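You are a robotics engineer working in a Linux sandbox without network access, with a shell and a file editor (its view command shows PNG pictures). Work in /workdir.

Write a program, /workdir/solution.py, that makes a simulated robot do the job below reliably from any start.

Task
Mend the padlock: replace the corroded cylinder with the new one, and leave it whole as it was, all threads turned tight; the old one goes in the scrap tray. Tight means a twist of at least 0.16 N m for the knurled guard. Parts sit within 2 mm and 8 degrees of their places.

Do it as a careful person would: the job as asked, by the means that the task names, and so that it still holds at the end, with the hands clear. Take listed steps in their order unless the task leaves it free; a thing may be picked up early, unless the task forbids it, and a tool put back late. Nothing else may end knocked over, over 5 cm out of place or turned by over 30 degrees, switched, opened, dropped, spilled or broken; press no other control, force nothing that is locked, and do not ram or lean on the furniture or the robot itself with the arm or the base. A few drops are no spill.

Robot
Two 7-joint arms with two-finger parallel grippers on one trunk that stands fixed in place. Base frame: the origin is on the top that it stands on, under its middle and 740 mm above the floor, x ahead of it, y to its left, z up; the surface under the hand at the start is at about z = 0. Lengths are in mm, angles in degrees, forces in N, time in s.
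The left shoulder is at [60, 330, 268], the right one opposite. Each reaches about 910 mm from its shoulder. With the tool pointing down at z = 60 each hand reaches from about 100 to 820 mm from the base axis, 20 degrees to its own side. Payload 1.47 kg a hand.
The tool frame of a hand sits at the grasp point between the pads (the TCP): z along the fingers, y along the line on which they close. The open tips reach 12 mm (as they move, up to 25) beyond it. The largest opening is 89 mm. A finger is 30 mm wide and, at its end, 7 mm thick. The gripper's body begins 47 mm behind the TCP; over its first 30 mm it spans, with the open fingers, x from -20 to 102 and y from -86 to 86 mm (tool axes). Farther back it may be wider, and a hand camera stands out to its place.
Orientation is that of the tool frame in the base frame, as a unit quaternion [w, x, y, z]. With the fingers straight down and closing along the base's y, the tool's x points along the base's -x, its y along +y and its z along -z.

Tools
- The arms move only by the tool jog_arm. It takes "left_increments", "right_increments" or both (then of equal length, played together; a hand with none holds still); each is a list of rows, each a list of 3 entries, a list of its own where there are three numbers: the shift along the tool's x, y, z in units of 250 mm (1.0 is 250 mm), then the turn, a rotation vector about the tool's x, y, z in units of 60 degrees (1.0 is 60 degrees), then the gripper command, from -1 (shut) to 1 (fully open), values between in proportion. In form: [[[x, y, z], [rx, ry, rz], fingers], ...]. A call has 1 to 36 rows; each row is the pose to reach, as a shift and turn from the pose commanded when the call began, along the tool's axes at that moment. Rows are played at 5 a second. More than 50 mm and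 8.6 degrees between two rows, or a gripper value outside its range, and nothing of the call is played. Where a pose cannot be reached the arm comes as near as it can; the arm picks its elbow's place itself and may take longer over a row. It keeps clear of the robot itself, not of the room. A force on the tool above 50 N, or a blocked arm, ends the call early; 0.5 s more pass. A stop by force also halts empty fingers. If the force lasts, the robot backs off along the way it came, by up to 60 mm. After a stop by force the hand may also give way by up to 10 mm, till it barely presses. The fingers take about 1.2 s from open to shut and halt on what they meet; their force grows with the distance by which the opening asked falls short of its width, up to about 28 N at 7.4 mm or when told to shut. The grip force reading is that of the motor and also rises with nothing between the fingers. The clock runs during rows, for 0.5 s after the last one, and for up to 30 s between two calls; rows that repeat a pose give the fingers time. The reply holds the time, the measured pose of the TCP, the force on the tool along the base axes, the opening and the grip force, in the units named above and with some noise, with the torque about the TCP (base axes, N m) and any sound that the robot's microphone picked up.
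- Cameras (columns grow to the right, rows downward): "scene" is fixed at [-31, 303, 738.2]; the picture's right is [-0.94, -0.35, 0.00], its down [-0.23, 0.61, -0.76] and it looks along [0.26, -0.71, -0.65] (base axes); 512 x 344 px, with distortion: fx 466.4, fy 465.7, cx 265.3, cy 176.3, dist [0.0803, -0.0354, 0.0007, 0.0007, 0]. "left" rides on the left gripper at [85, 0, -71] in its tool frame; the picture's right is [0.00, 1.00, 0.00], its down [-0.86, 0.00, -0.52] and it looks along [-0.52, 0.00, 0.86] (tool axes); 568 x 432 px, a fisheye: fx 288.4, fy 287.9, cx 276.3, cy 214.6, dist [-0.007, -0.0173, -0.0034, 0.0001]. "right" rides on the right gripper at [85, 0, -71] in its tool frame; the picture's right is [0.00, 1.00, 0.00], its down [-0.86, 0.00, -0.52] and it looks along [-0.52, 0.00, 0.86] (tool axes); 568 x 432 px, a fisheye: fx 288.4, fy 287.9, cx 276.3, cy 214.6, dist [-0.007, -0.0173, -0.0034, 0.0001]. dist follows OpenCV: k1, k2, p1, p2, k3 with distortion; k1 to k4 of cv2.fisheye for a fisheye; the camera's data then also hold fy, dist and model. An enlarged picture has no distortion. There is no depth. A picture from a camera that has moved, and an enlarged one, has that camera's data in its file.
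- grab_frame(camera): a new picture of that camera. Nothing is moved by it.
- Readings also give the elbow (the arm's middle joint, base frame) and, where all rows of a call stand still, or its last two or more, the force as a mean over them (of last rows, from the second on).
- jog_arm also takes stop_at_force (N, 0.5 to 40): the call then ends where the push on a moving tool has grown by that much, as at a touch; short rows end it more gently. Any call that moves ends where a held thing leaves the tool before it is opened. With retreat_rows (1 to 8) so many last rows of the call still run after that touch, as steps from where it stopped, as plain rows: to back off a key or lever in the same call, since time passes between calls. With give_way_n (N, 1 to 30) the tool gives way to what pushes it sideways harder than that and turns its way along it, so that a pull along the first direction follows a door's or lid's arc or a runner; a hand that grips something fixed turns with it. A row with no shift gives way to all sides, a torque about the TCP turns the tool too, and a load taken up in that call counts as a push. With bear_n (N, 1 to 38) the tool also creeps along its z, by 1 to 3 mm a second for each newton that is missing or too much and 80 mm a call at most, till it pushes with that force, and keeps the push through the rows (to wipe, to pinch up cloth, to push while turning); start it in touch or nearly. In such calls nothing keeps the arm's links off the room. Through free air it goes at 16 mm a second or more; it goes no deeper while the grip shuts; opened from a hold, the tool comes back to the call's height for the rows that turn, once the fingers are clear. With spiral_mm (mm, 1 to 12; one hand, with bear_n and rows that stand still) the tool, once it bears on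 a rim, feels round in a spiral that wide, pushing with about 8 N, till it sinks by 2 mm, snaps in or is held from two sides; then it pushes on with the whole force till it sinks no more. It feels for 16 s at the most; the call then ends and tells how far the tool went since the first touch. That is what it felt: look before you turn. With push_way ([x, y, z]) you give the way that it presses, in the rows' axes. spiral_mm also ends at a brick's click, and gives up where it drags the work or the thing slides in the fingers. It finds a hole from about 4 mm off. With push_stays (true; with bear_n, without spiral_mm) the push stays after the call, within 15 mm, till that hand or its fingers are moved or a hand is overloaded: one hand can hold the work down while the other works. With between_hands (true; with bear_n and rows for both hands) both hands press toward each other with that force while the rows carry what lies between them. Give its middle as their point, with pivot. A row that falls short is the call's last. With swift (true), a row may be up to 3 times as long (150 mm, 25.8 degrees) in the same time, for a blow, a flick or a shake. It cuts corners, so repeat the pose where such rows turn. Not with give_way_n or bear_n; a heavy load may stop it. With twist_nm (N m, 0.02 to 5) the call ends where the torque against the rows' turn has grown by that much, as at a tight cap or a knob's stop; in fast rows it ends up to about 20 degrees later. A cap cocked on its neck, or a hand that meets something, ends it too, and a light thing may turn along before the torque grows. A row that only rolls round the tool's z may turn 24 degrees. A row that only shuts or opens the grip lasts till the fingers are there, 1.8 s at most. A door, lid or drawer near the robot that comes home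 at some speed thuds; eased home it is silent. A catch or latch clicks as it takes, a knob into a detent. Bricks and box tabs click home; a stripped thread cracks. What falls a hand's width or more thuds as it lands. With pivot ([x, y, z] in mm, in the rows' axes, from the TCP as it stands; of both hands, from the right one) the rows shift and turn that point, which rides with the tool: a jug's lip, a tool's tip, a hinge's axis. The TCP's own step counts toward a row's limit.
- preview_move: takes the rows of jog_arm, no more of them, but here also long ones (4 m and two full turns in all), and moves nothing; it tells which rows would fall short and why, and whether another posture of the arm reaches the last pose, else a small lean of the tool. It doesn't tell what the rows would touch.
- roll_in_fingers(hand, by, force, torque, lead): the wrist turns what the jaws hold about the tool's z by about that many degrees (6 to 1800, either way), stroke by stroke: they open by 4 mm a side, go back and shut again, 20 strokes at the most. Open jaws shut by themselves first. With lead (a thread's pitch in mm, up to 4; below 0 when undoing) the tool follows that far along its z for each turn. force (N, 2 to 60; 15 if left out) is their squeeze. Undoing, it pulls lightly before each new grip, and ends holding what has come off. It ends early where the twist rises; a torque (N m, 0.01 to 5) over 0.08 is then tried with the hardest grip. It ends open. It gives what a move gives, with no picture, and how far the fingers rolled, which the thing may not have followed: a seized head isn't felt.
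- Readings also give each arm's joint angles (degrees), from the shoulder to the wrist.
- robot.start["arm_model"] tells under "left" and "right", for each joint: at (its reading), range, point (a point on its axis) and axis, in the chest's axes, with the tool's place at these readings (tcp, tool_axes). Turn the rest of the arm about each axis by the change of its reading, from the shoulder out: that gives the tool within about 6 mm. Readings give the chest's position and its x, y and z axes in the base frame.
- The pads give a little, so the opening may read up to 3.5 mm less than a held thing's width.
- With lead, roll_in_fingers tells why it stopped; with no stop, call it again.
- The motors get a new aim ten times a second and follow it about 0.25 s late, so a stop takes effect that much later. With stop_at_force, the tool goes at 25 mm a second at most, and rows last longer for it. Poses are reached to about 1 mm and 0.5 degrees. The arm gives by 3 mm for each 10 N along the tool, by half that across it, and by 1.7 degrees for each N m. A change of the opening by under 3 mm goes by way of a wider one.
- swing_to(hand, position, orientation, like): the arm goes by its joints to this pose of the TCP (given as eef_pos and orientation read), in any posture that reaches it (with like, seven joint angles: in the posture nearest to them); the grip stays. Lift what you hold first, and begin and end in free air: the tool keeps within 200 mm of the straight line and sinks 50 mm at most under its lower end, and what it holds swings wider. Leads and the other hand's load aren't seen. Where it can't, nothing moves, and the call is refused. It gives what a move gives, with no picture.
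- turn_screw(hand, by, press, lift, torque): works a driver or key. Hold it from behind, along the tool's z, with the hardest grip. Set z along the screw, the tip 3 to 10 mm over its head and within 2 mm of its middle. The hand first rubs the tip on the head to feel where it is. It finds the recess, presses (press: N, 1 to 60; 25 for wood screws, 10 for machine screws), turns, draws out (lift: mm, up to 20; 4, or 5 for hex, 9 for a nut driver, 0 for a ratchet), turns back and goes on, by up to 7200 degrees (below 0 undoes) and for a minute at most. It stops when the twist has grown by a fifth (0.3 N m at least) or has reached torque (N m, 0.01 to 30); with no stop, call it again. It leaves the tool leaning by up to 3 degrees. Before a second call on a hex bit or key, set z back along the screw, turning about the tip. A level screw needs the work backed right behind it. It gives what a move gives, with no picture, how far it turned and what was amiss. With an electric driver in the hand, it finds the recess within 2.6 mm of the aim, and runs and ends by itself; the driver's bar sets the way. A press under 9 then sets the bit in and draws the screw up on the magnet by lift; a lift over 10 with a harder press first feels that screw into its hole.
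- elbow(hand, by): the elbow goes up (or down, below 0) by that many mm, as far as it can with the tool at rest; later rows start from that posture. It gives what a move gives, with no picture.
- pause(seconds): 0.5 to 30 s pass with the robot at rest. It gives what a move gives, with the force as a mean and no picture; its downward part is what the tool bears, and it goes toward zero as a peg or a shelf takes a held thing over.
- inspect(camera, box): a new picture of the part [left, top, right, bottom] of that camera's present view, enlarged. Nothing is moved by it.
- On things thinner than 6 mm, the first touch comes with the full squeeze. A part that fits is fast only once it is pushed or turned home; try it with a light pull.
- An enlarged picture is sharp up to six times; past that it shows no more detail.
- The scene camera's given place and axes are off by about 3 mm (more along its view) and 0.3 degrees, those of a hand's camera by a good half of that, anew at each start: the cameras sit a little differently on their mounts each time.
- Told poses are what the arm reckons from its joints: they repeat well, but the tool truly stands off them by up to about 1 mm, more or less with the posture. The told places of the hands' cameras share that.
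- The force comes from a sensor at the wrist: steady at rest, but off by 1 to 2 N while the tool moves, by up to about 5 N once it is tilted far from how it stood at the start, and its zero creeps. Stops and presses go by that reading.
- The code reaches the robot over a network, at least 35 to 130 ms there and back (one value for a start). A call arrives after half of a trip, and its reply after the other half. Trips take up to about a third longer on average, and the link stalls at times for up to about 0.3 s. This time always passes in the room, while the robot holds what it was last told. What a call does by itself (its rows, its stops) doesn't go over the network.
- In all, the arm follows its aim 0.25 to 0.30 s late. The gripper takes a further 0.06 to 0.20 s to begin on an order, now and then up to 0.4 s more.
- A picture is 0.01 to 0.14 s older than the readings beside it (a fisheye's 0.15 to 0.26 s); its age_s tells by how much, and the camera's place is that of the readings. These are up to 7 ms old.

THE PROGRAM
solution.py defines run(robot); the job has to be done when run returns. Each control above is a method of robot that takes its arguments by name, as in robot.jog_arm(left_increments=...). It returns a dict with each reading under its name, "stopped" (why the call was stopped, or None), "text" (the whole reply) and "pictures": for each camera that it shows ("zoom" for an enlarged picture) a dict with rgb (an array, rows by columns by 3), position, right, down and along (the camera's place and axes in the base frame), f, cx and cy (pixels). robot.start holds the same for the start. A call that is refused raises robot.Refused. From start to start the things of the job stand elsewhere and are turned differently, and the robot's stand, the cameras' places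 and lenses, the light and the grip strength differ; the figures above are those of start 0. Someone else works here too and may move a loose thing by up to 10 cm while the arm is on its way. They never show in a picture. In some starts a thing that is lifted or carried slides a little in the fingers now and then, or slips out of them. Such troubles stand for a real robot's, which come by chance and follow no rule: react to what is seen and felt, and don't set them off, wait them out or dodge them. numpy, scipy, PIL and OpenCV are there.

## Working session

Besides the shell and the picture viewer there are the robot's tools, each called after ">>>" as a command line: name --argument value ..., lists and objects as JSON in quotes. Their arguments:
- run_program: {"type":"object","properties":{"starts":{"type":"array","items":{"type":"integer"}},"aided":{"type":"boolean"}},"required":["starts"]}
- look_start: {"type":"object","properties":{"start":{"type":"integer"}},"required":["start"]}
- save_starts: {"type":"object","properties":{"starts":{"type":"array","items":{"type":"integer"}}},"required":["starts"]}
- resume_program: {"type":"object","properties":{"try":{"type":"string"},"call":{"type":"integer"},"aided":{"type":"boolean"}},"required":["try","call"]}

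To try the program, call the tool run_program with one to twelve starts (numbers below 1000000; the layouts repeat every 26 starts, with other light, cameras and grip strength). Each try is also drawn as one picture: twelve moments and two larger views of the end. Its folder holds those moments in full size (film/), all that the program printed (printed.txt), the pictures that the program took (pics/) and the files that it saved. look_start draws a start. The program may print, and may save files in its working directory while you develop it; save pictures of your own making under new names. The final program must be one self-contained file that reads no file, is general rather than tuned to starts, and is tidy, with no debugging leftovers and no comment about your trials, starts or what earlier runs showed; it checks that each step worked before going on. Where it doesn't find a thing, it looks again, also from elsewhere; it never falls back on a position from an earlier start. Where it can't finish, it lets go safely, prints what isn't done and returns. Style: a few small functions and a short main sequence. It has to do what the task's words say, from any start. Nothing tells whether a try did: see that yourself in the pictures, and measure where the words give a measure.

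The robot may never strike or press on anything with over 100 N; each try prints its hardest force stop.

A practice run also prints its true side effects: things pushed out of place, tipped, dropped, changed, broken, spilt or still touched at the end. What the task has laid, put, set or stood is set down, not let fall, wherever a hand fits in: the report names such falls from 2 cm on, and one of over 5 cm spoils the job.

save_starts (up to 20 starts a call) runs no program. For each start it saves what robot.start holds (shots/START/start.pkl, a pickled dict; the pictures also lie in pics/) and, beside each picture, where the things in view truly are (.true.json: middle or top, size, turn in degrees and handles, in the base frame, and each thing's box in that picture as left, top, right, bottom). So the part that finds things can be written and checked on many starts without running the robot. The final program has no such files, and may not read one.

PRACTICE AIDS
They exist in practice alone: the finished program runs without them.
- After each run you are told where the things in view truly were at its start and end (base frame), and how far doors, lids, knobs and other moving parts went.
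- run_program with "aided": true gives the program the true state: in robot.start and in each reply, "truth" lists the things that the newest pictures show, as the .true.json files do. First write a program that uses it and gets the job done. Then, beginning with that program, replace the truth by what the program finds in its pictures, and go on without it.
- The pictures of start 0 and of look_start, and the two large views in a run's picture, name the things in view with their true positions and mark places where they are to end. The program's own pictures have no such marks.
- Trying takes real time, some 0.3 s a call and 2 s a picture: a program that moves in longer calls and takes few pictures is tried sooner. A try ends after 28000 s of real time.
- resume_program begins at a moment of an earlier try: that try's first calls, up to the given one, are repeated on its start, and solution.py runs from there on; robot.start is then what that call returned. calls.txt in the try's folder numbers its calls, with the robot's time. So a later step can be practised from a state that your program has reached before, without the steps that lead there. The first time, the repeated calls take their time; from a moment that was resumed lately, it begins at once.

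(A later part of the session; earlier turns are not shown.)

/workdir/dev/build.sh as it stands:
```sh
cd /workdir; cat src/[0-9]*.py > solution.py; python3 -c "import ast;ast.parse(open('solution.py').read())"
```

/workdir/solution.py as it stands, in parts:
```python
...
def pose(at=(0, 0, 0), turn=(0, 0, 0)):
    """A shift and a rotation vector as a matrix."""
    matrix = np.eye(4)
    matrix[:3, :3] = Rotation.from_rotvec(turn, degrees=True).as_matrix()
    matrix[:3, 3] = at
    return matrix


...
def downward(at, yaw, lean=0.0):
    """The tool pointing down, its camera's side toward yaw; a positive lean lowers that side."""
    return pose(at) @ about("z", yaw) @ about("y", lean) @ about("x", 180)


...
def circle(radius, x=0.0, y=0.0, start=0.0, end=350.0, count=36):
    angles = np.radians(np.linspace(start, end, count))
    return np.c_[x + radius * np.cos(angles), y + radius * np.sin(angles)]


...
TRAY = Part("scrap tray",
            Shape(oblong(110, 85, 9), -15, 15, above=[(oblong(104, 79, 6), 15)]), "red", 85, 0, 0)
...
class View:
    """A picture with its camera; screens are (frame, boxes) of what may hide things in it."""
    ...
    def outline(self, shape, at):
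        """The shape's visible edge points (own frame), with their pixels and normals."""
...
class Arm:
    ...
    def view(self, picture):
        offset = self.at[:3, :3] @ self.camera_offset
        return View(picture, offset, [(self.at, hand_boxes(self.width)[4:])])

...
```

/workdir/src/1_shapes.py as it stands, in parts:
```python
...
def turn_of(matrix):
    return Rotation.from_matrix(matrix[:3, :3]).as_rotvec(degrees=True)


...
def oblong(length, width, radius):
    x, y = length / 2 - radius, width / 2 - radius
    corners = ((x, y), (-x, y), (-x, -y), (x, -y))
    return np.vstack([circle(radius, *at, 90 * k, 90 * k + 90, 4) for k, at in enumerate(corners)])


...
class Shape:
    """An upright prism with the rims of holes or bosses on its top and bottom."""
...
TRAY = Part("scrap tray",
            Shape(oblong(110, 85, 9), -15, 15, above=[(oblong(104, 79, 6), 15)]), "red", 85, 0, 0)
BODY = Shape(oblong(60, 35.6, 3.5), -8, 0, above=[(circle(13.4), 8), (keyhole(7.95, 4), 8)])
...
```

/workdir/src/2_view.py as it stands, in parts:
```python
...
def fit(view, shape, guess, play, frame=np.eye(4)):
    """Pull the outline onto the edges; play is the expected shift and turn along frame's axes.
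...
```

>>> run_program --starts '[6]'

```text
start 6: the program ran to its end; ended at 245 s after 168 calls; force stops 0; side effects: none; picture: runs/011_start6/film.png
truly, at the start (base frame, mm): new cylinder middle [189.0, -211.0, 17.0], turned 160.0 degrees; knurled guard middle [198.0, -360.0, 112.0], turned -90.0 degrees; weather cover middle [198.0, -360.0, 109.0], turned -90.0 degrees; corroded cylinder middle [198.0, -360.0, 103.0], turned -90.0 degrees; scrap top [101.0, -519.0, 4.0], turned -112.0 degrees; leaflet middle [446.0, -261.0, 133.0], turned -84.0 degrees; leaflet middle [447.0, 200.0, 133.0], turned -90.0 degrees; knurled nut middle [253.0, 5.0, 5.0], turned -90.0 degrees; steel collar middle [248.0, 85.0, 4.0], turned -90.0 degrees; number dial middle [158.0, 20.0, 4.0], turned 10.0 degrees; number dial middle [158.0, 95.0, 4.0], turned 175.0 degrees; number dial middle [83.0, 10.0, 4.0], turned 80.0 degrees; padlock body middle [198.0, -360.0, 58.0], turned -90.0 degrees
truly, at the end (base frame, mm): new cylinder middle [189.0, -211.0, 17.0], turned 160.0 degrees; knurled guard middle [264.0, -167.0, 12.0], turned 25.0 degrees; weather cover middle [264.0, -493.0, 17.0], turned -129.0 degrees; corroded cylinder middle [198.0, -360.0, 103.0], turned -89.0 degrees; scrap top [101.0, -519.0, 4.0], turned -112.0 degrees; scrap tray middle [101.0, -519.0, 15.0], turned -112.0 degrees; padlock body middle [198.0, -360.0, 58.0], turned -90.0 degrees; leaflet middle [447.0, 200.0, 133.0], turned -90.0 degrees; steel collar middle [248.0, 85.0, 4.0], turned -90.0 degrees; knurled nut middle [253.0, 5.0, 5.0], turned -90.0 degrees; dial lock body middle [248.0, 377.0, 58.0], turned -90.0 degrees
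131.6][ 0.1 -0.1 40.3] [-1.  -0.5 -3.3] -0.02 34.1
83 undo 2 [ 198.  -360.3  131.3][ 0.1  0.4 40.7] [-2.2 -1.4 -3.8] -0.02 33.5
92 undo 3 [ 198.4 -359.7  133.8][-0.  -0.  40.9] [-3.8 -0.1  1.5] -0.03 33.5
100 undo 4 [ 198.3 -360.1  132. ][ 0.1  0.1 40.3] [-2.7 -4.1 -3.2] -0.04 34.1
109 undo 5 [ 198.2 -360.3  134.3][ 0.1  0.2 40.2] [-4.2 -2.4  1.2] -0.04 33.5
118 undo 6 [ 198.5 -359.8  133. ][ 0.1 -0.  40.1] [-3.5 -3.4  0. ] -0.03 34.1
127 undo 7 [ 198.3 -359.9  134.7][ 0.1 -0.  40.2] [-4.4 -3.3  2.1] -0.04 33.5
135 undo 8 [ 198.2 -359.6  134. ][ 0.   0.1 40.2] [-4.6 -2.2  1.9] -0.03 34.1
144 undo 9 [ 198.7 -359.   134.5][-0.1 -0.  40.2] [ 0.2 -4.  -0.3] -0.03 33.5
152 undo 10 [ 198.7 -359.5  134.4][ 0.1 -0.1 40.3] [-0.4  0.4  0.2] 0.0 34.1
160 undo 11 [ 197.8 -360.   135.6][-0.1  0.1 40.2] [-0.5 -0.2  0.5] -0.02 33.5
163 pull 0.0 -3.15
172 undo 12 [ 197.9 -359.8  134.9][-0.1 -0.  40.7] [ 0.4 -1.1 -4.3] 0.01 33.5
175 pull 0.0 -2.95
185 undo 13 [ 198.5 -360.3  138.4][ 0.1 -0.  40.2] [-3.  -0.1  5.5] -0.02 33.5
187 pull 0.0 -2.54
196 undo 14 [ 198.5 -359.6  136.4][ 0.1 -0.  40.5] [-0.5 -0.6 -0.1] -0.01 33.5
199 pull 0.9 0.1
200 pull 1.7 -0.24
201 pull 2.8 -0.29
204 hold knurled guard [-0.5   0.51 19.09][ 1.   0.8 89.4] change [ 0.51 -0.5  -0.19][1.1 0.1 0.6] 0.85 33.5
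204 option -19.78 [ 264.36 -167.04   30.57][-0.5  1.  37.9] [261.38  38.57  30.57  -0.68   1.12] 190.56 True
210 travelled [ 265.6 -168.1   55.4][-0.4  0.8 37.8] 1.65 15
210 hold knurled guard [-0.71  0.32 19.07][ 1.1  0.8 89.4] change [-0.19 -0.2   0.03][0.  0.1 0. ] 0.86 33.5
212 stop: stopped in row 7 (right hand): the force on the tool changed by as much as was asked; the commanded pose now l
212 set down knurled guard [ 263.75 -167.43   12.26][ -0.2  -0.  -51.6] True
218 travelled [ 189.5 -177.   330.2][ 0.1 -0.  50.1] 0.99 13
221 travelled [ 260.3 -330.5  330.1][-0.2  0.3 -0.2] 0.59 10
223 travelled [ 188.9 -482.8  329. ][  0.5   0.  -49.5] 1.13 10
226 travelled [  96.8 -526.3  280.1][ -0.2   0.  -79.4] 0.43 8
226 see scrap tray [ 101.6  -517.44   14.85][-0.   0.  64.8] 0.27
228 travelled [  77.1 -528.9  330.7][  0.3  -0.3 -85.2] 0.85 4
231 travelled [ 241.2 -414.4  328.2][ -0.1   0.2 -24.8] 1.81 11
234 travelled [ 241.1 -245.3  330.4][-0.3 -0.  24.7] 0.47 10
237 travelled [  94.6 -134.   330.6][ 0.2 -0.5 80.4] 1.14 10
244 travelled [  99.3 -526.6  280.2][  0.    0.  -78.6] 0.59 26
244 see scrap tray [ 101.71 -517.02   14.91][-0.   0.  64.8] 0.25
244 Not done: the scrap tray was not found
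```

```bash
cd /workdir && cat runs/011_start6/printed.txt | cut -c1-200; ls runs/011_start6/pics | head -80
```

```text
6 travelled [ 260.1 -330.1  329.9][ 0.1 -0.1 -0.2] 0.17 3
6 camera [-2.46 -1.6   0.98] 0.97
9 travelled [ 188.4 -482.7  331. ][ -0.2  -0.1 -49.7] 1.13 10
12 travelled [ 260.7 -330.9  329.7][ 0.2  0.2 -0.1] 1.18 10
14 travelled [ 189.  -177.2  329.4][-0.   0.1 50.1] 0.85 10
18 travelled [ 198.7 -359.   199.8][ 0.1 -0.   0.1] 0.81 14
18 see weather cover [ 197.55 -360.04  109.08][  0.   -0.  -89.6] 0.86
21 travelled [ 197.6 -360.   168.8][ 0.1 -0.   0.6] 0.2 4
21 see weather cover [ 197.66 -359.84  109.06][ -0.7   0.6 -89.9] 0.87
29 grasp weather cover [ 197.9 -359.9  124.5][-0.3 -0.1  0.5] 63.9 64.0 [-1.11 -0.31  1.78]
33 hold weather cover [ 0.01 -0.37 15.48][-1.3 -1.8 90.1] change [-0.37  0.28 -0.04][-1.9 -0.1 -0.1] 0.74 63.9
33 option -21.71 [ 263.39 -491.9    32.47][ -0.9  -1.8 -38.4] [259.96 -38.52  32.47   0.14  -1.97] 175.74 True
37 travelled [ 263.4 -492.1   57.9][ -0.7  -1.9 -38.4] 0.48 12
37 hold weather cover [-0.58 -0.52 15.98][-1.4 -1.9 90.1] change [-0.14 -0.57 -0.52][-0.1  0.1  0. ] 0.74 63.9
40 stop: stopped in row 6 (right hand): the force on the tool changed by as much as was asked; the commanded pose now l
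40 set down weather cover [ 264.09 -491.28   17.11][   0.1   -0.1 -128.5] True
45 travelled [ 190.  -484.5  329.6][  0.2   0.2 -49.9] 1.98 13
48 travelled [ 260.1 -329.7  329.3][-0.2  0.3  0.1] 0.77 10
51 travelled [ 189.1 -176.6  330.1][-0.2 -0.2 49.9] 0.58 10
56 travelled [ 197.2 -359.6  165.1][ 0.2 -0.  40.2] 0.68 15
56 see knurled guard [ 198.45 -360.07  112.9 ][ -0.2  -0.  -89.2] 0.72
60 travelled [ 198.4 -360.3  165.8][ -0.2   0.  -39.2] 0.94 14
60 see knurled guard [ 198.06 -359.18  111.84][  0.1  -0.7 -89.1] 0.84
67 undo 0 [ 198.2 -359.6  130.8][ 0.  -0.  40.1] [ 0.2 -0.1 -2.3] -0.02 33.5
75 undo 1 [ 198.1 -359.9  131.6][ 0.1 -0.1 40.3] [-1.  -0.5 -3.3] -0.02 34.1
83 undo 2 [ 198.  -360.3  131.3][ 0.1  0.4 40.7] [-2.2 -1.4 -3.8] -0.02 33.5
92 undo 3 [ 198.4 -359.7  133.8][-0.  -0.  40.9] [-3.8 -0.1  1.5] -0.03 33.5
100 undo 4 [ 198.3 -360.1  132. ][ 0.1  0.1 40.3] [-2.7 -4.1 -3.2] -0.04 34.1
109 undo 5 [ 198.2 -360.3  134.3][ 0.1  0.2 40.2] [-4.2 -2.4  1.2] -0.04 33.5
118 undo 6 [ 198.5 -359.8  133. ][ 0.1 -0.  40.1] [-3.5 -3.4  0. ] -0.03 34.1
127 undo 7 [ 198.3 -359.9  134.7][ 0.1 -0.  40.2] [-4.4 -3.3  2.1] -0.04 33.5
135 undo 8 [ 198.2 -359.6  134. ][ 0.   0.1 40.2] [-4.6 -2.2  1.9] -0.03 34.1
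144 undo 9 [ 198.7 -359.   134.5][-0.1 -0.  40.2] [ 0.2 -4.  -0.3] -0.03 33.5
152 undo 10 [ 198.7 -359.5  134.4][ 0.1 -0.1 40.3] [-0.4  0.4  0.2] 0.0 34.1
160 undo 11 [ 197.8 -360.   135.6][-0.1  0.1 40.2] [-0.5 -0.2  0.5] -0.02 33.5
163 pull 0.0 -3.15
172 undo 12 [ 197.9 -359.8  134.9][-0.1 -0.  40.7] [ 0.4 -1.1 -4.3] 0.01 33.5
175 pull 0.0 -2.95
185 undo 13 [ 198.5 -360.3  138.4][ 0.1 -0.  40.2] [-3.  -0.1  5.5] -0.02 33.5
187 pull 0.0 -2.54
196 undo 14 [ 198.5 -359.6  136.4][ 0.1 -0.  40.5] [-0.5 -0.6 -0.1] -0.01 33.5
199 pull 0.9 0.1
200 pull 1.7 -0.24
201 pull 2.8 -0.29
204 hold knurled guard [-0.5   0.51 19.09][ 1.   0.8 89.4] change [ 0.51 -0.5  -0.19][1.1 0.1 0.6] 0.85 33.5
204 option -19.78 [ 264.36 -167.04   30.57][-0.5  1.  37.9] [261.38  38.57  30.57  -0.68   1.12] 190.56 True
210 travelled [ 265.6 -168.1   55.4][-0.4  0.8 37.8] 1.65 15
210 hold knurled guard [-0.71  0.32 19.07][ 1.1  0.8 89.4] change [-0.19 -0.2   0.03][0.  0.1 0. ] 0.86 33.5
212 stop: stopped in row 7 (right hand): the force on the tool changed by as much as was asked; the commanded pose now l
212 set down knurled guard [ 263.75 -167.43   12.26][ -0.2  -0.  -51.6] True
218 travelled [ 189.5 -177.   330.2][ 0.1 -0.  50.1] 0.99 13
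221 travelled [ 260.3 -330.5  330.1][-0.2  0.3 -0.2] 0.59 10
223 travelled [ 188.9 -482.8  329. ][  0.5   0.  -49.5] 1.13 10
226 travelled [  96.8 -526.3  280.1][ -0.2   0.  -79.4] 0.43 8
226 see scrap tray [ 101.6  -517.44   14.85][-0.   0.  64.8] 0.27
228 travelled [  77.1 -528.9  330.7][  0.3  -0.3 -85.2] 0.85 4
231 travelled [ 241.2 -414.4  328.2][ -0.1   0.2 -24.8] 1.81 11
234 travelled [ 241.1 -245.3  330.4][-0.3 -0.  24.7] 0.47 10
237 travelled [  94.6 -134.   330.6][ 0.2 -0.5 80.4] 1.14 10
244 travelled [  99.3 -526.6  280.2][  0.    0.  -78.6] 0.59 26
244 see scrap tray [ 101.71 -517.02   14.91][-0.   0.  64.8] 0.25
244 Not done: the scrap tray was not found
000_left.json
000_left.png
000_right.json
000_right.png
000_scene.json
000_scene.png
003_right.json
003_right.png
007_zoom.json
007_zoom.png
010_right.json
010_right.png
014_right.json
014_right.png
017_right.json
017_right.png
021_zoom.json
021_zoom.png
025_zoom.json
025_zoom.png
037_zoom.json
037_zoom.png
041_zoom.json
041_zoom.png
049_right.json
049_right.png
052_right.json
052_right.png
056_right.json
056_right.png
061_zoom.json
061_zoom.png
064_zoom.json
064_zoom.png
158_zoom.json
158_zoom.png
162_zoom.json
162_zoom.png
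169_right.json
169_right.png
172_right.json
172_right.png
176_right.json
176_right.png
179_zoom.json
179_zoom.png
182_right.json
182_right.png
185_right.json
185_right.png
189_right.json
189_right.png
192_right.json
192_right.png
196_zoom.json
196_zoom.png
197_right.json
197_right.png
198_scene.json
198_scene.png
```

View /workdir/runs/011_start6/film.png

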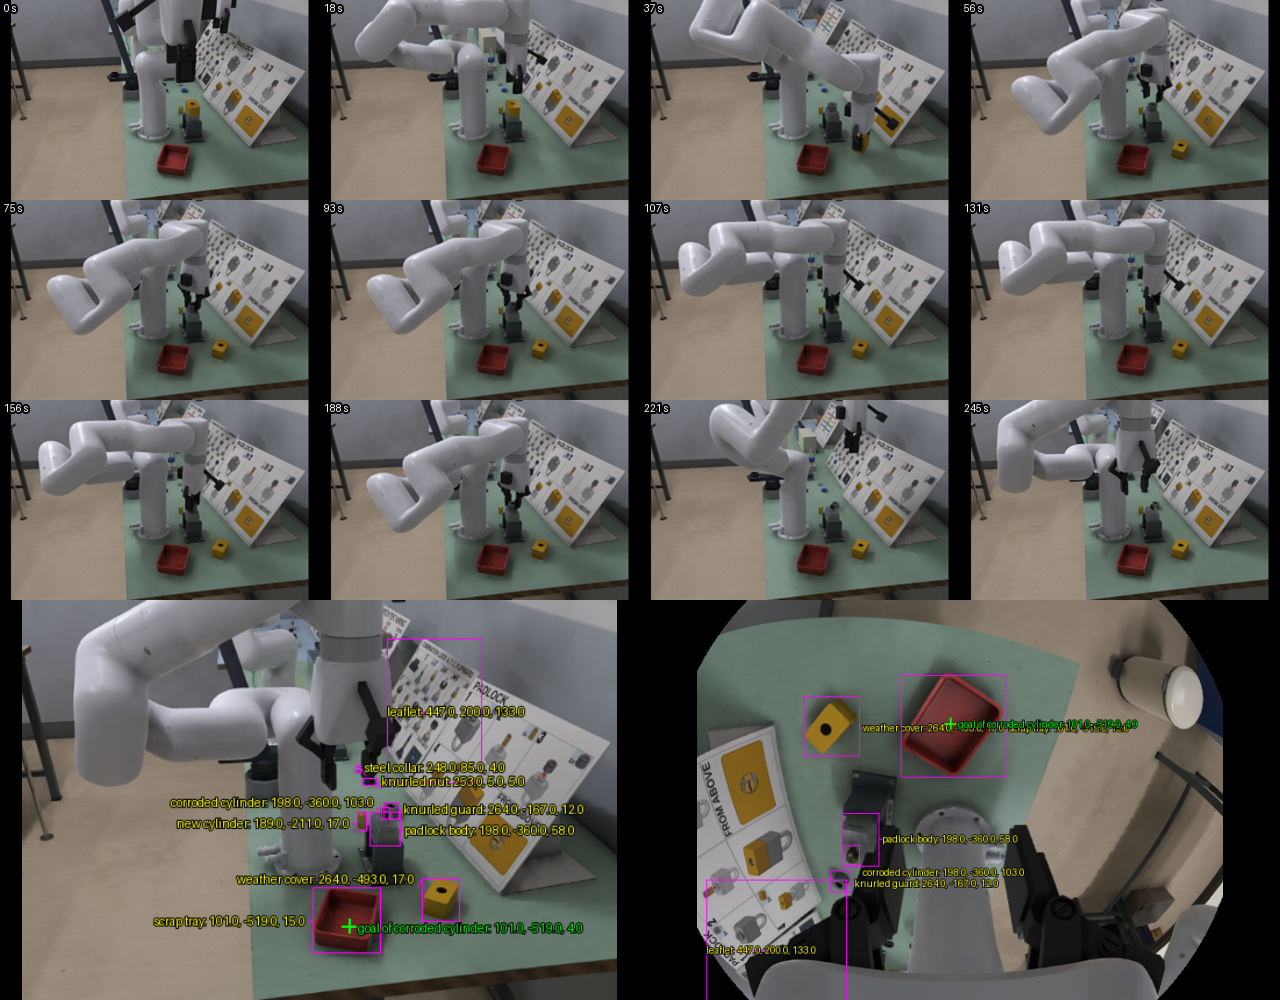

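```bash
cd /workdir && cat runs/011_start6/pics/179_zoom.json; cat > dev/ov.py <<'EOF'
import sys, json, numpy as np, cv2
sys.path.insert(0,'/workdir')
from PIL import Image
import solution as S
def pic(path):
    d=json.load(open(path.replace('.png','.json')))
    d={k:(np.array(v) if isinstance(v,list) else v) for k,v in d.items()}
    d['rgb']=np.array(Image.open(path).convert('RGB'))
    return d
def draw(view,items,out=None,k=2,gain=1.0):
    im=cv2.resize(np.clip(view.picture['rgb']*gain,0,255).astype('u1'),None,fx=k,fy=k,interpolation=cv2.INTER_CUBIC)
    cols=[(0,255,255),(255,0,255),(0,255,0),(255,255,0)]
    for i,(shape,at) in enumerate(items):
        _,px,_=view.outline(shape,at)
        for p in px: cv2.circle(im,tuple(np.round((p+.5)*k-.5).astype(int).tolist()),1,cols[i%4],-1)
    if out: Image.fromarray(im).save(out)
    return im
EOF
cat > dev/t3.py <<'EOF'
from ov import *
p=pic('/workdir/runs/011_start6/pics/179_zoom.png')
R=S.downward((0,0,0),-79.4)[:3,:3]
v=S.View(p,R@np.array([-2.46,-1.6,.98]))
draw(v,[(S.TRAY.shape,S.pose((101,-519,15),(0,0,-112)))],'/workdir/dev/a.png',gain=1.4)
EOF
cd dev && python3 t3.py
```

```text
{"position": [113.3, -610.2, 351.2], "right": [-0.9826, -0.1855, 0.004], "down": [-0.157, 0.8426, 0.5151], "along": [-0.099, 0.5054, -0.8572], "f": 1030.2, "cx": 289.3, "cy": 616.3, "age_s": 0.178}
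```

View /workdir/dev/a.png

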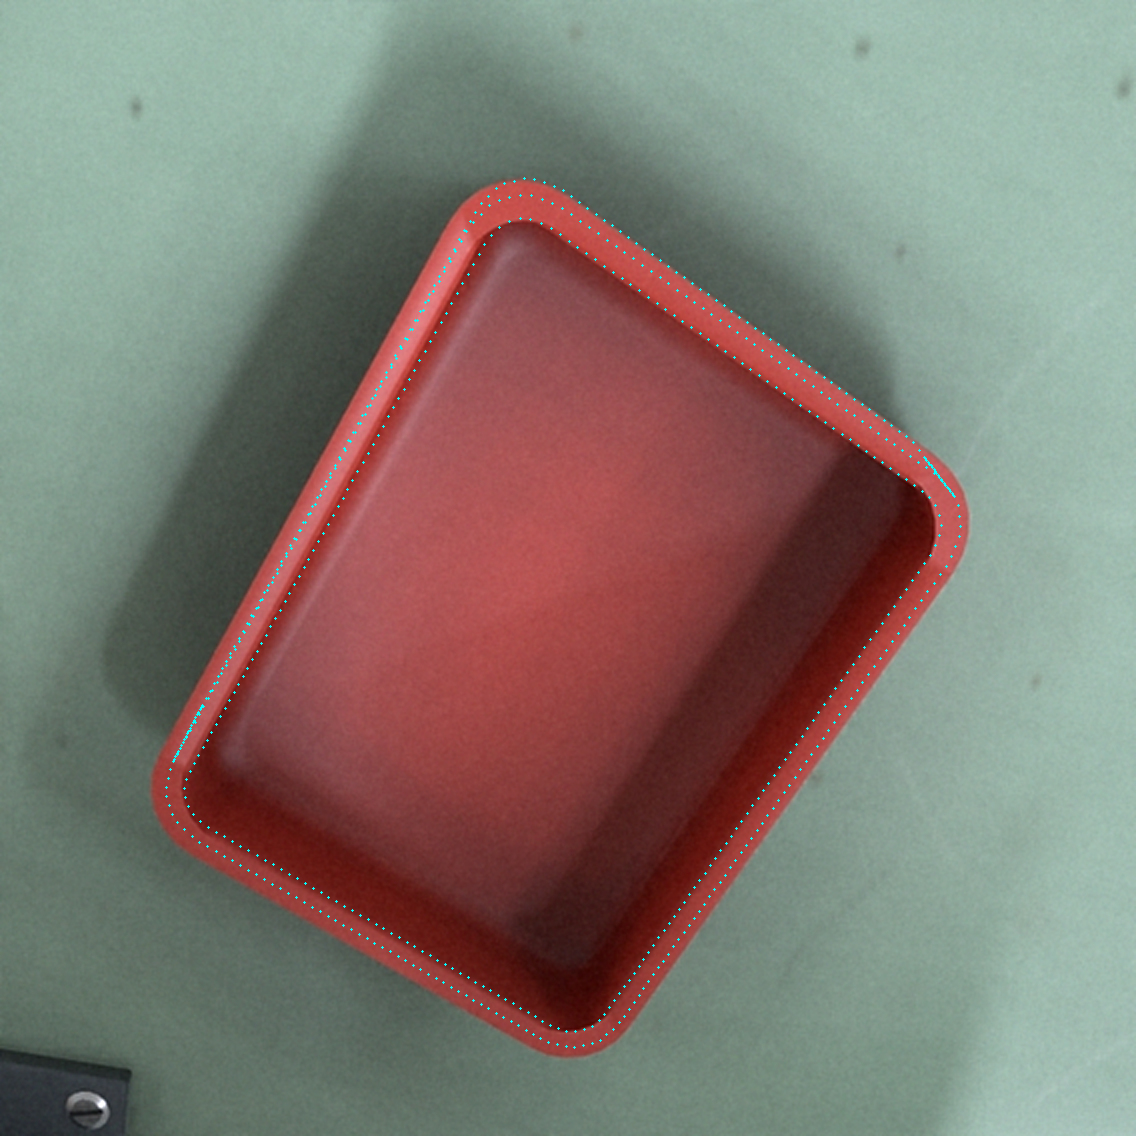

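```bash
cd /workdir && cat > dev/t3.py <<'EOF'
from ov import *
import itertools
p=pic('/workdir/runs/011_start6/pics/179_zoom.png')
R=S.downward((0,0,0),-79.4)[:3,:3]
v=S.View(p,R@np.array([-2.46,-1.6,.98]))
res=[]
for o,i,ro,ri,t in itertools.product((1.5,2,2.5,3),(-2,-2.5,-3),(9,11,13),(6,8),(1,3,)):
    sh=S.Shape(S.oblong(110+2*o,85+2*o,ro),15-t,15,above=[(S.oblong(110+2*i,85+2*i,ri),15)])
    at,share=S.fit(v,sh,S.pose((101,-519,15),(0,0,-112)),[3,3,.7,.15,.15,8])
    res.append((share,o,i,ro,ri,t,at[:3,3].round(1),S.turn_of(at).round(1),sh,at))
res.sort(key=lambda r:-r[0])
for r in res[:8]: print(r[:8])
draw(v,[res[0][8:]],'/workdir/dev/a.png',gain=1.4)
EOF
cd dev && python3 t3.py
```

```text
(np.float64(0.8842443729903537), 2, -2.5, 11, 8, 3, array([ 101.6, -519. ,   15.5]), array([  -0. ,    0. , -111.8]))
(np.float64(0.8774193548387097), 2, -2.5, 11, 8, 1, array([ 101.6, -519.1,   15.6]), array([  -0. ,    0. , -111.8]))
(np.float64(0.8405103668261563), 2.5, -2, 11, 8, 3, array([ 101.5, -518.2,   12.9]), array([ 0.000e+00, -1.000e-01, -1.118e+02]))
(np.float64(0.8403225806451613), 2, -2.5, 11, 6, 3, array([ 101.6, -519. ,   15.5]), array([  -0. ,    0. , -111.8]))
(np.float64(0.84), 2.5, -2, 11, 8, 1, array([ 101.4, -518.3,   13. ]), array([ 0.000e+00, -1.000e-01, -1.118e+02]))
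(np.float64(0.8398058252427184), 2, -2.5, 11, 6, 1, array([ 101.6, -519.1,   15.5]), array([  -0. ,    0. , -111.8]))
(np.float64(0.836038961038961), 2, -3, 11, 6, 1, array([ 101.6, -519.1,   15.8]), array([   0. ,    0. , -111.8]))
(np.float64(0.8317152103559871), 2, -3, 11, 6, 3, array([ 101.6, -519. ,   15.7]), array([   0. ,    0. , -111.8]))
```

```bash
cd /workdir && python3 - <<'EOF'
import re
s=open('src/1_shapes.py').read()
s=s.replace('Shape(oblong(110, 85, 9), -15, 15, above=[(oblong(104, 79, 6), 15)])','Shape(oblong(114, 89, 11), 13, 15, above=[(oblong(105, 80, 7.5), 15)])')
open('src/1_shapes.py','w').write(s)
EOF
sh dev/build.sh
```

```text
(no output)
```

>>> run_program --starts '[6,8]'

```text
start 6: the program ran to its end; ended at 30 s after 32 calls; force stops 0; side effects: pl cover is still touched; picture: runs/012_start6/film.png
truly, at the start (base frame, mm): new cylinder middle [189.0, -211.0, 17.0], turned 160.0 degrees; knurled guard middle [198.0, -360.0, 112.0], turned -90.0 degrees; weather cover middle [198.0, -360.0, 109.0], turned -90.0 degrees; corroded cylinder middle [198.0, -360.0, 103.0], turned -90.0 degrees; scrap top [101.0, -519.0, 4.0], turned -112.0 degrees; leaflet middle [446.0, -261.0, 133.0], turned -84.0 degrees; leaflet middle [447.0, 200.0, 133.0], turned -90.0 degrees; knurled nut middle [253.0, 5.0, 5.0], turned -90.0 degrees; steel collar middle [248.0, 85.0, 4.0], turned -90.0 degrees; number dial middle [158.0, 20.0, 4.0], turned 10.0 degrees; number dial middle [158.0, 95.0, 4.0], turned 175.0 degrees; number dial middle [83.0, 10.0, 4.0], turned 80.0 degrees; padlock body middle [198.0, -360.0, 58.0], turned -90.0 degrees
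truly, at the end (base frame, mm): new cylinder middle [189.0, -211.0, 17.0], turned 160.0 degrees; knurled guard middle [198.0, -360.0, 112.0], turned -90.0 degrees; weather cover middle [198.0, -360.0, 109.0], turned -90.0 degrees; corroded cylinder middle [198.0, -360.0, 103.0], turned -90.0 degrees; scrap top [101.0, -519.0, 4.0], turned -112.0 degrees; padlock body middle [198.0, -360.0, 58.0], turned -90.0 degrees; scrap tray middle [101.0, -519.0, 15.0], turned -112.0 degrees; leaflet middle [446.0, -261.0, 133.0], turned -84.0 degrees; leaflet middle [447.0, 200.0, 133.0], turned -90.0 degrees; knurled nut middle [253.0, 5.0, 5.0], turned -90.0 degrees; number dial middle [158.0, 20.0, 4.0], turned 10.0 degrees; number dial middle [83.0, 10.0, 4.0], turned 80.0 degrees; steel collar middle [248.0, 85.0, 4.0], turned -90.0 degrees; dial lock body middle [248.0, 377.0, 58.0], turned -90.0 degrees
5 travelled [ 259.8 -330.3  331.1][ 0.5  0.3 -0.5] 1.16 3
5 camera [-2.38 -1.33  0.93] 0.96
8 travelled [ 189.3 -483.8  330.3][ -0.2  -0.2 -49.8] 1.0 10
11 travelled [ 260.2 -329.7  330. ][-0.   0.1  0. ] 0.36 10
14 travelled [ 188.5 -176.9  329.9][ 0.2 -0.  49.9] 0.16 10
17 travelled [ 199.1 -359.   199.2][ 0.1 -0.1  0.1] 0.57 14
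17 see weather cover [ 197.61 -360.38  108.73][  0.1  -0.1 -89.9] 0.82
20 travelled [ 197.8 -360.3  168.7][-0.2 -0.   0.1] 0.21 4
20 see weather cover [ 197.91 -360.72  109.07][  0.   -0.3 -90.1] 0.85
29 grasp weather cover [ 197.6 -360.1  124.4][ 0.2  0.5 -0.3] 63.9 64.0 [0.26 0.26 0.12]
30 stop: stopped in row 2 (right hand): the force on the tool changed by as much as was asked; the commanded pose now l
30 Not done: the weather cover does not come off

start 8: the program ran to its end; ended at 258 s after 188 calls; force stops 0; side effects: none; picture: runs/012_start8/film.png
truly, at the start (base frame, mm): new cylinder middle [250.0, -301.0, 17.0], turned -63.0 degrees; knurled guard middle [198.0, -310.0, 112.0], turned -90.0 degrees; weather cover middle [198.0, -310.0, 109.0], turned -90.0 degrees; corroded cylinder middle [198.0, -310.0, 103.0], turned -90.0 degrees; scrap top [184.0, -505.0, 4.0], turned -94.0 degrees; leaflet middle [407.0, -208.0, 133.0], turned -82.0 degrees; knurled nut middle [253.0, 55.0, 5.0], turned -90.0 degrees; padlock body middle [198.0, -310.0, 58.0], turned -90.0 degrees; scrap tray middle [184.0, -505.0, 15.0], turned -94.0 degrees; steel collar middle [248.0, 135.0, 4.0], turned -90.0 degrees; number dial middle [158.0, 70.0, 4.0], turned 10.0 degrees
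truly, at the end (base frame, mm): new cylinder middle [250.0, -301.0, 17.0], turned -63.0 degrees; knurled guard middle [100.0, -113.0, 12.0], turned 67.0 degrees; weather cover middle [209.0, -167.0, 17.0], turned -43.0 degrees; corroded cylinder middle [185.0, -504.0, 21.0], turned -99.0 degrees; scrap top [184.0, -505.0, 4.0], turned -94.0 degrees; padlock body middle [198.0, -310.0, 58.0], turned -90.0 degrees; leaflet middle [407.0, -208.0, 133.0], turned -82.0 degrees; scrap tray middle [184.0, -505.0, 15.0], turned -94.0 degrees; leaflet middle [447.0, 250.0, 133.0], turned -90.0 degrees; steel collar middle [248.0, 135.0, 4.0], turned -90.0 degrees; knurled nut middle [253.0, 55.0, 5.0], turned -90.0 degrees
o 12 [ 197.3 -311.   135.4][ 0.1  0.2 39.5] [-3.9 -1.7 -0.6] -0.03 33.4
170 pull 0.1 -0.22
171 pull 0.1 -3.08
180 undo 13 [ 198.8 -310.3  137.4][ 0.4 -0.4 39.6] [-1.2  0.5  2.6] -0.02 33.8
183 pull 0.0 -2.69
192 undo 14 [ 197.6 -311.   136.4][ 0.2  0.5 39.5] [-0.1  0.4 -0.6] 0.01 33.1
194 pull 0.4 0.03
195 pull 1.5 -0.47
196 pull 2.3 -0.63
200 hold knurled guard [ 1.05  0.92 18.31][ 0.7  0.4 89.8] change [0.92 1.05 0.59][0.7 0.2 0.2] 0.8 33.1
200 option -19.98 [ 100.89 -114.61   29.82][-0.7  0.5 78.8] [219.24  79.25  29.82  -0.41   0.74] 146.76 True
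204 travelled [ 101.3 -116.    54. ][-0.9  0.4 78.9] 1.67 16
204 hold knurled guard [ 1.17  1.09 26.59][ 1.9  1.5 89.3] change [ 0.2   0.01 -8.28][1.5 0.1 0.6] 0.84 33.1
207 stop: stopped in row 6 (right hand): the force on the tool changed by as much as was asked; the commanded pose now l
207 set down knurled guard [ 101.48 -113.65   12.39][ -0.1   0.3 -10.9] True
213 travelled [ 188.1 -177.   330.3][ 0.2 -0.1 50.1] 0.59 15
216 travelled [ 259.6 -329.6  331.3][-0.2 -0.2  0.1] 1.42 10
218 travelled [ 187.6 -483.2  330.6][ -0.1   0.  -50.2] 1.13 10
220 travelled [ 172.4 -495.7  279.9][  0.4   0.2 -56.1] 0.56 4
220 see scrap tray [ 183.58 -503.44   15.68][ 0.   0.  85.6] 0.77
225 travelled [ 197.5 -310.5  179. ][ 0.   0.1 -0.3] 1.48 13
225 see corroded cylinder [ 197.68 -310.24  103.84][  0.1   0.1 -90. ] 0.57
232 grasp corroded cylinder [ 197.2 -311.   135.6][ 0.3 -0.2 -0.9] 20.1 19.96 [ 0.05  0.39 -0.14]
235 hold corroded cylinder [-0.19  0.29 32.21][-0.3 -0.2 89.8] change [ 0.31 -0.53 -0.45][-0.1  0.2 -0.3] 0.82 20.1
235 option 0.0 [ 183.63 -503.22   53.9 ][ 0.1 -0.3 -9.7] [212.81 -54.48  53.9   44.75  -0.32] 140.01 True
239 travelled [ 183.8 -503.4  113.7][ 0.1 -0.2 -9.3] 0.32 13
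239 see scrap tray [ 183.65 -504.44   16.06][-0.  -0.1 85.6] 0.78
239 hold corroded cylinder [-0.1   0.01 31.82][-0.1 -0.2 89.5] change [-0.28  0.09  0.4 ][0.1 0.1 0.3] 0.78 20.1
242 stop: stopped in row 7 (right hand): the force on the tool changed by as much as was asked; the commanded pose now l
242 set down corroded cylinder [ 183.71 -503.89   21.78][ -0.2  -0.3 -99.6] True
248 travelled [ 189.2 -483.2  329.7][  0.1   0.1 -50.1] 0.71 15
251 travelled [ 259.6 -329.4  329.2][-0.3  0.2 -0.1] 1.08 10
253 travelled [ 188.5 -177.3  331. ][ 0.1 -0.1 50.1] 1.12 10
256 travelled [ 258.1 -298.7  279.8][ 0.1 -0.   9.4] 0.67 9
256 see new cylinder [ 249.39 -301.12   17.03][ -0.1   0.  -63.4] 0.89
258 Not done: no pose that the arm can reach
```

```bash
cd /workdir && tail -n 8 runs/012_start6/calls.txt | cut -c1-600; ls runs/012_start6; sed -n 1,60p runs/012_start8/printed.txt | cut -c1-170; tail -n 5 runs/012_start8/printed.txt
```

```text
25 24.2 s jog_arm
26 25.0 s jog_arm
27 25.8 s jog_arm
28 26.6 s jog_arm
29 28.6 s jog_arm
30 29.6 s jog_arm
31 29.6 s grab_frame
32 29.7 s grab_frame
calls.txt
film
film.png
pics
printed.txt
solution.py
6 travelled [ 260.  -329.7  329.9][-0.1  0.1  0. ] 0.32 3
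6 camera [ 0.67  1.91 -2.96] 0.99
8 travelled [ 188.3 -178.   329.7][ 0.4 -0.  50.1] 1.27 10
11 travelled [ 259.5 -330.1  331.8][-0.5 -0.1 -0.1] 1.87 10
14 travelled [ 189.3 -482.4  329.3][  0.4  -0.1 -49.8] 1.3 10
18 travelled [ 199.2 -309.8  198.1][-0.3  0.3  0. ] 1.07 14
18 see weather cover [ 197.44 -310.43  109.99][  0.   -0.1 -90.4] 0.88
20 travelled [ 197.2 -310.3  169.8][ 0.1  0.  -0.5] 0.29 3
20 see weather cover [ 197.75 -310.68  108.5 ][  0.1  -0.2 -90.3] 0.87
29 grasp weather cover [ 197.3 -310.4  123.4][ 0.2  0.  -0.5] 63.8 64.0 [-0.03  0.58 -0.04]
32 hold weather cover [ 0.29 -0.01 14.08][-0.   0.3 89.5] change [-0.   -0.16  0.81][0.2 0.  0.5] 0.8 63.8
32 option -21.8 [ 209.88 -168.22   31.08][ 0.1  0.3 46.7] [220.54  47.19  31.08  -0.5    0.22] 145.84 True
36 travelled [ 211.4 -168.2   55.1][-0.2  0.2 46.7] 1.81 13
36 hold weather cover [ 0.17  0.94 13.77][-0.2  0.2 90.2] change [ 0.95 -0.13  0.32][-0.2 -0.  -0.7] 0.75 63.8
39 stop: stopped in row 7 (right hand): the force on the tool changed by as much as was asked; the commanded pose now l
39 set down weather cover [ 210.24 -167.73   17.83][  0.2   0.2 -43. ] True
44 travelled [ 189.4 -175.6  330.8][-0.2  0.1 49.6] 1.66 11
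47 travelled [ 260.4 -329.9  329.9][ 0.2 -0.   0.3] 0.42 10
50 travelled [ 187.6 -482.9  330. ][ -0.4  -0.2 -50.1] 1.01 10
56 travelled [ 197.8 -309.5  167.3][ 0.1 -0.  39.4] 1.35 20
56 see knurled guard [ 198.32 -311.16  112.71][  0.1   0.2 -90.8] 0.59
60 travelled [ 197.7 -310.6  166.1][ -0.1   0.  -40.2] 0.42 14
60 see knurled guard [ 197.48 -309.5   112.11][  0.1  -0.7 -90.1] 0.86
67 undo 0 [ 198.3 -310.4  131.5][ 0.   0.2 39.8] [-0.6  5.7 -0.1] -0.03 33.4
75 undo 1 [ 198.1 -310.4  131.8][ 0.1 -0.2 40. ] [2.4 4.8 0. ] -0.04 33.8
84 undo 2 [ 197.8 -310.7  132.6][-0.  -0.  39.8] [ 0.   0.9 -0.3] 0.0 33.4
92 undo 3 [ 197.6 -310.9  132.4][-0.  -0.4 39.7] [-0.8  1.3 -0.1] -0.03 33.4
100 undo 4 [ 198.2 -310.2  132.8][ 0.1  0.1 40.1] [-2.5  2.1 -0.5] -0.04 33.8
108 undo 5 [ 197.8 -310.5  132.6][-0.  -0.  39.7] [-2.6  1.9 -0.6] -0.03 33.1
115 undo 6 [ 197.3 -311.   133.9][ 0.1  0.1 39.9] [-3.1  1.1  0.9] -0.03 33.8
123 undo 7 [ 197.6 -311.   133.2][ 0.1  0.2 39.7] [-2.8  1.5 -0.6] -0.03 33.4
131 undo 8 [ 197.7 -310.7  134. ][ 0.   0.5 39.6] [-2.9  0.7 -0.9] -0.03 33.8
139 undo 9 [ 197.4 -311.2  134.3][ 0.1  0.2 39.4] [-2.9  1.7  1.1] -0.03 33.4
147 undo 10 [ 197.4 -310.9  135. ][ 0.1 -0.  39.9] [-3.3  1.1  0.5] -0.04 33.4
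156 undo 11 [ 197.6 -310.6  135.6][-0.   0.1 39.9] [-3.2  1.4  0.8] -0.03 33.8
158 pull 0.0 -4.16
167 undo 12 [ 197.3 -311.   135.4][ 0.1  0.2 39.5] [-3.9 -1.7 -0.6] -0.03 33.4
170 pull 0.1 -0.22
171 pull 0.1 -3.08
180 undo 13 [ 198.8 -310.3  137.4][ 0.4 -0.4 39.6] [-1.2  0.5  2.6] -0.02 33.8
183 pull 0.0 -2.69
192 undo 14 [ 197.6 -311.   136.4][ 0.2  0.5 39.5] [-0.1  0.4 -0.6] 0.01 33.1
194 pull 0.4 0.03
195 pull 1.5 -0.47
196 pull 2.3 -0.63
200 hold knurled guard [ 1.05  0.92 18.31][ 0.7  0.4 89.8] change [0.92 1.05 0.59][0.7 0.2 0.2] 0.8 33.1
200 option -19.98 [ 100.89 -114.61   29.82][-0.7  0.5 78.8] [219.24  79.25  29.82  -0.41   0.74] 146.76 True
204 travelled [ 101.3 -116.    54. ][-0.9  0.4 78.9] 1.67 16
204 hold knurled guard [ 1.17  1.09 26.59][ 1.9  1.5 89.3] change [ 0.2   0.01 -8.28][1.5 0.1 0.6] 0.84 33.1
207 stop: stopped in row 6 (right hand): the force on the tool changed by as much as was asked; the commanded pose now l
207 set down knurled guard [ 101.48 -113.65   12.39][ -0.1   0.3 -10.9] True
213 travelled [ 188.1 -177.   330.3][ 0.2 -0.1 50.1] 0.59 15
216 travelled [ 259.6 -329.6  331.3][-0.2 -0.2  0.1] 1.42 10
218 travelled [ 187.6 -483.2  330.6][ -0.1   0.  -50.2] 1.13 10
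220 travelled [ 172.4 -495.7  279.9][  0.4   0.2 -56.1] 0.56 4
220 see scrap tray [ 183.58 -503.44   15.68][ 0.   0.  85.6] 0.77
225 travelled [ 197.5 -310.5  179. ][ 0.   0.1 -0.3] 1.48 13
225 see corroded cylinder [ 197.68 -310.24  103.84][  0.1   0.1 -90. ] 0.57
232 grasp corroded cylinder [ 197.2 -311.   135.6][ 0.3 -0.2 -0.9] 20.1 19.96 [ 0.05  0.39 -0.14]
235 hold corroded cylinder [-0.19  0.29 32.21][-0.3 -0.2 89.8] change [ 0.31 -0.53 -0.45][-0.1  0.2 -0.3] 0.82 20.1
251 travelled [ 259.6 -329.4  329.2][-0.3  0.2 -0.1] 1.08 10
253 travelled [ 188.5 -177.3  331. ][ 0.1 -0.1 50.1] 1.12 10
256 travelled [ 258.1 -298.7  279.8][ 0.1 -0.   9.4] 0.67 9
256 see new cylinder [ 249.39 -301.12   17.03][ -0.1   0.  -63.4] 0.89
258 Not done: no pose that the arm can reach
```

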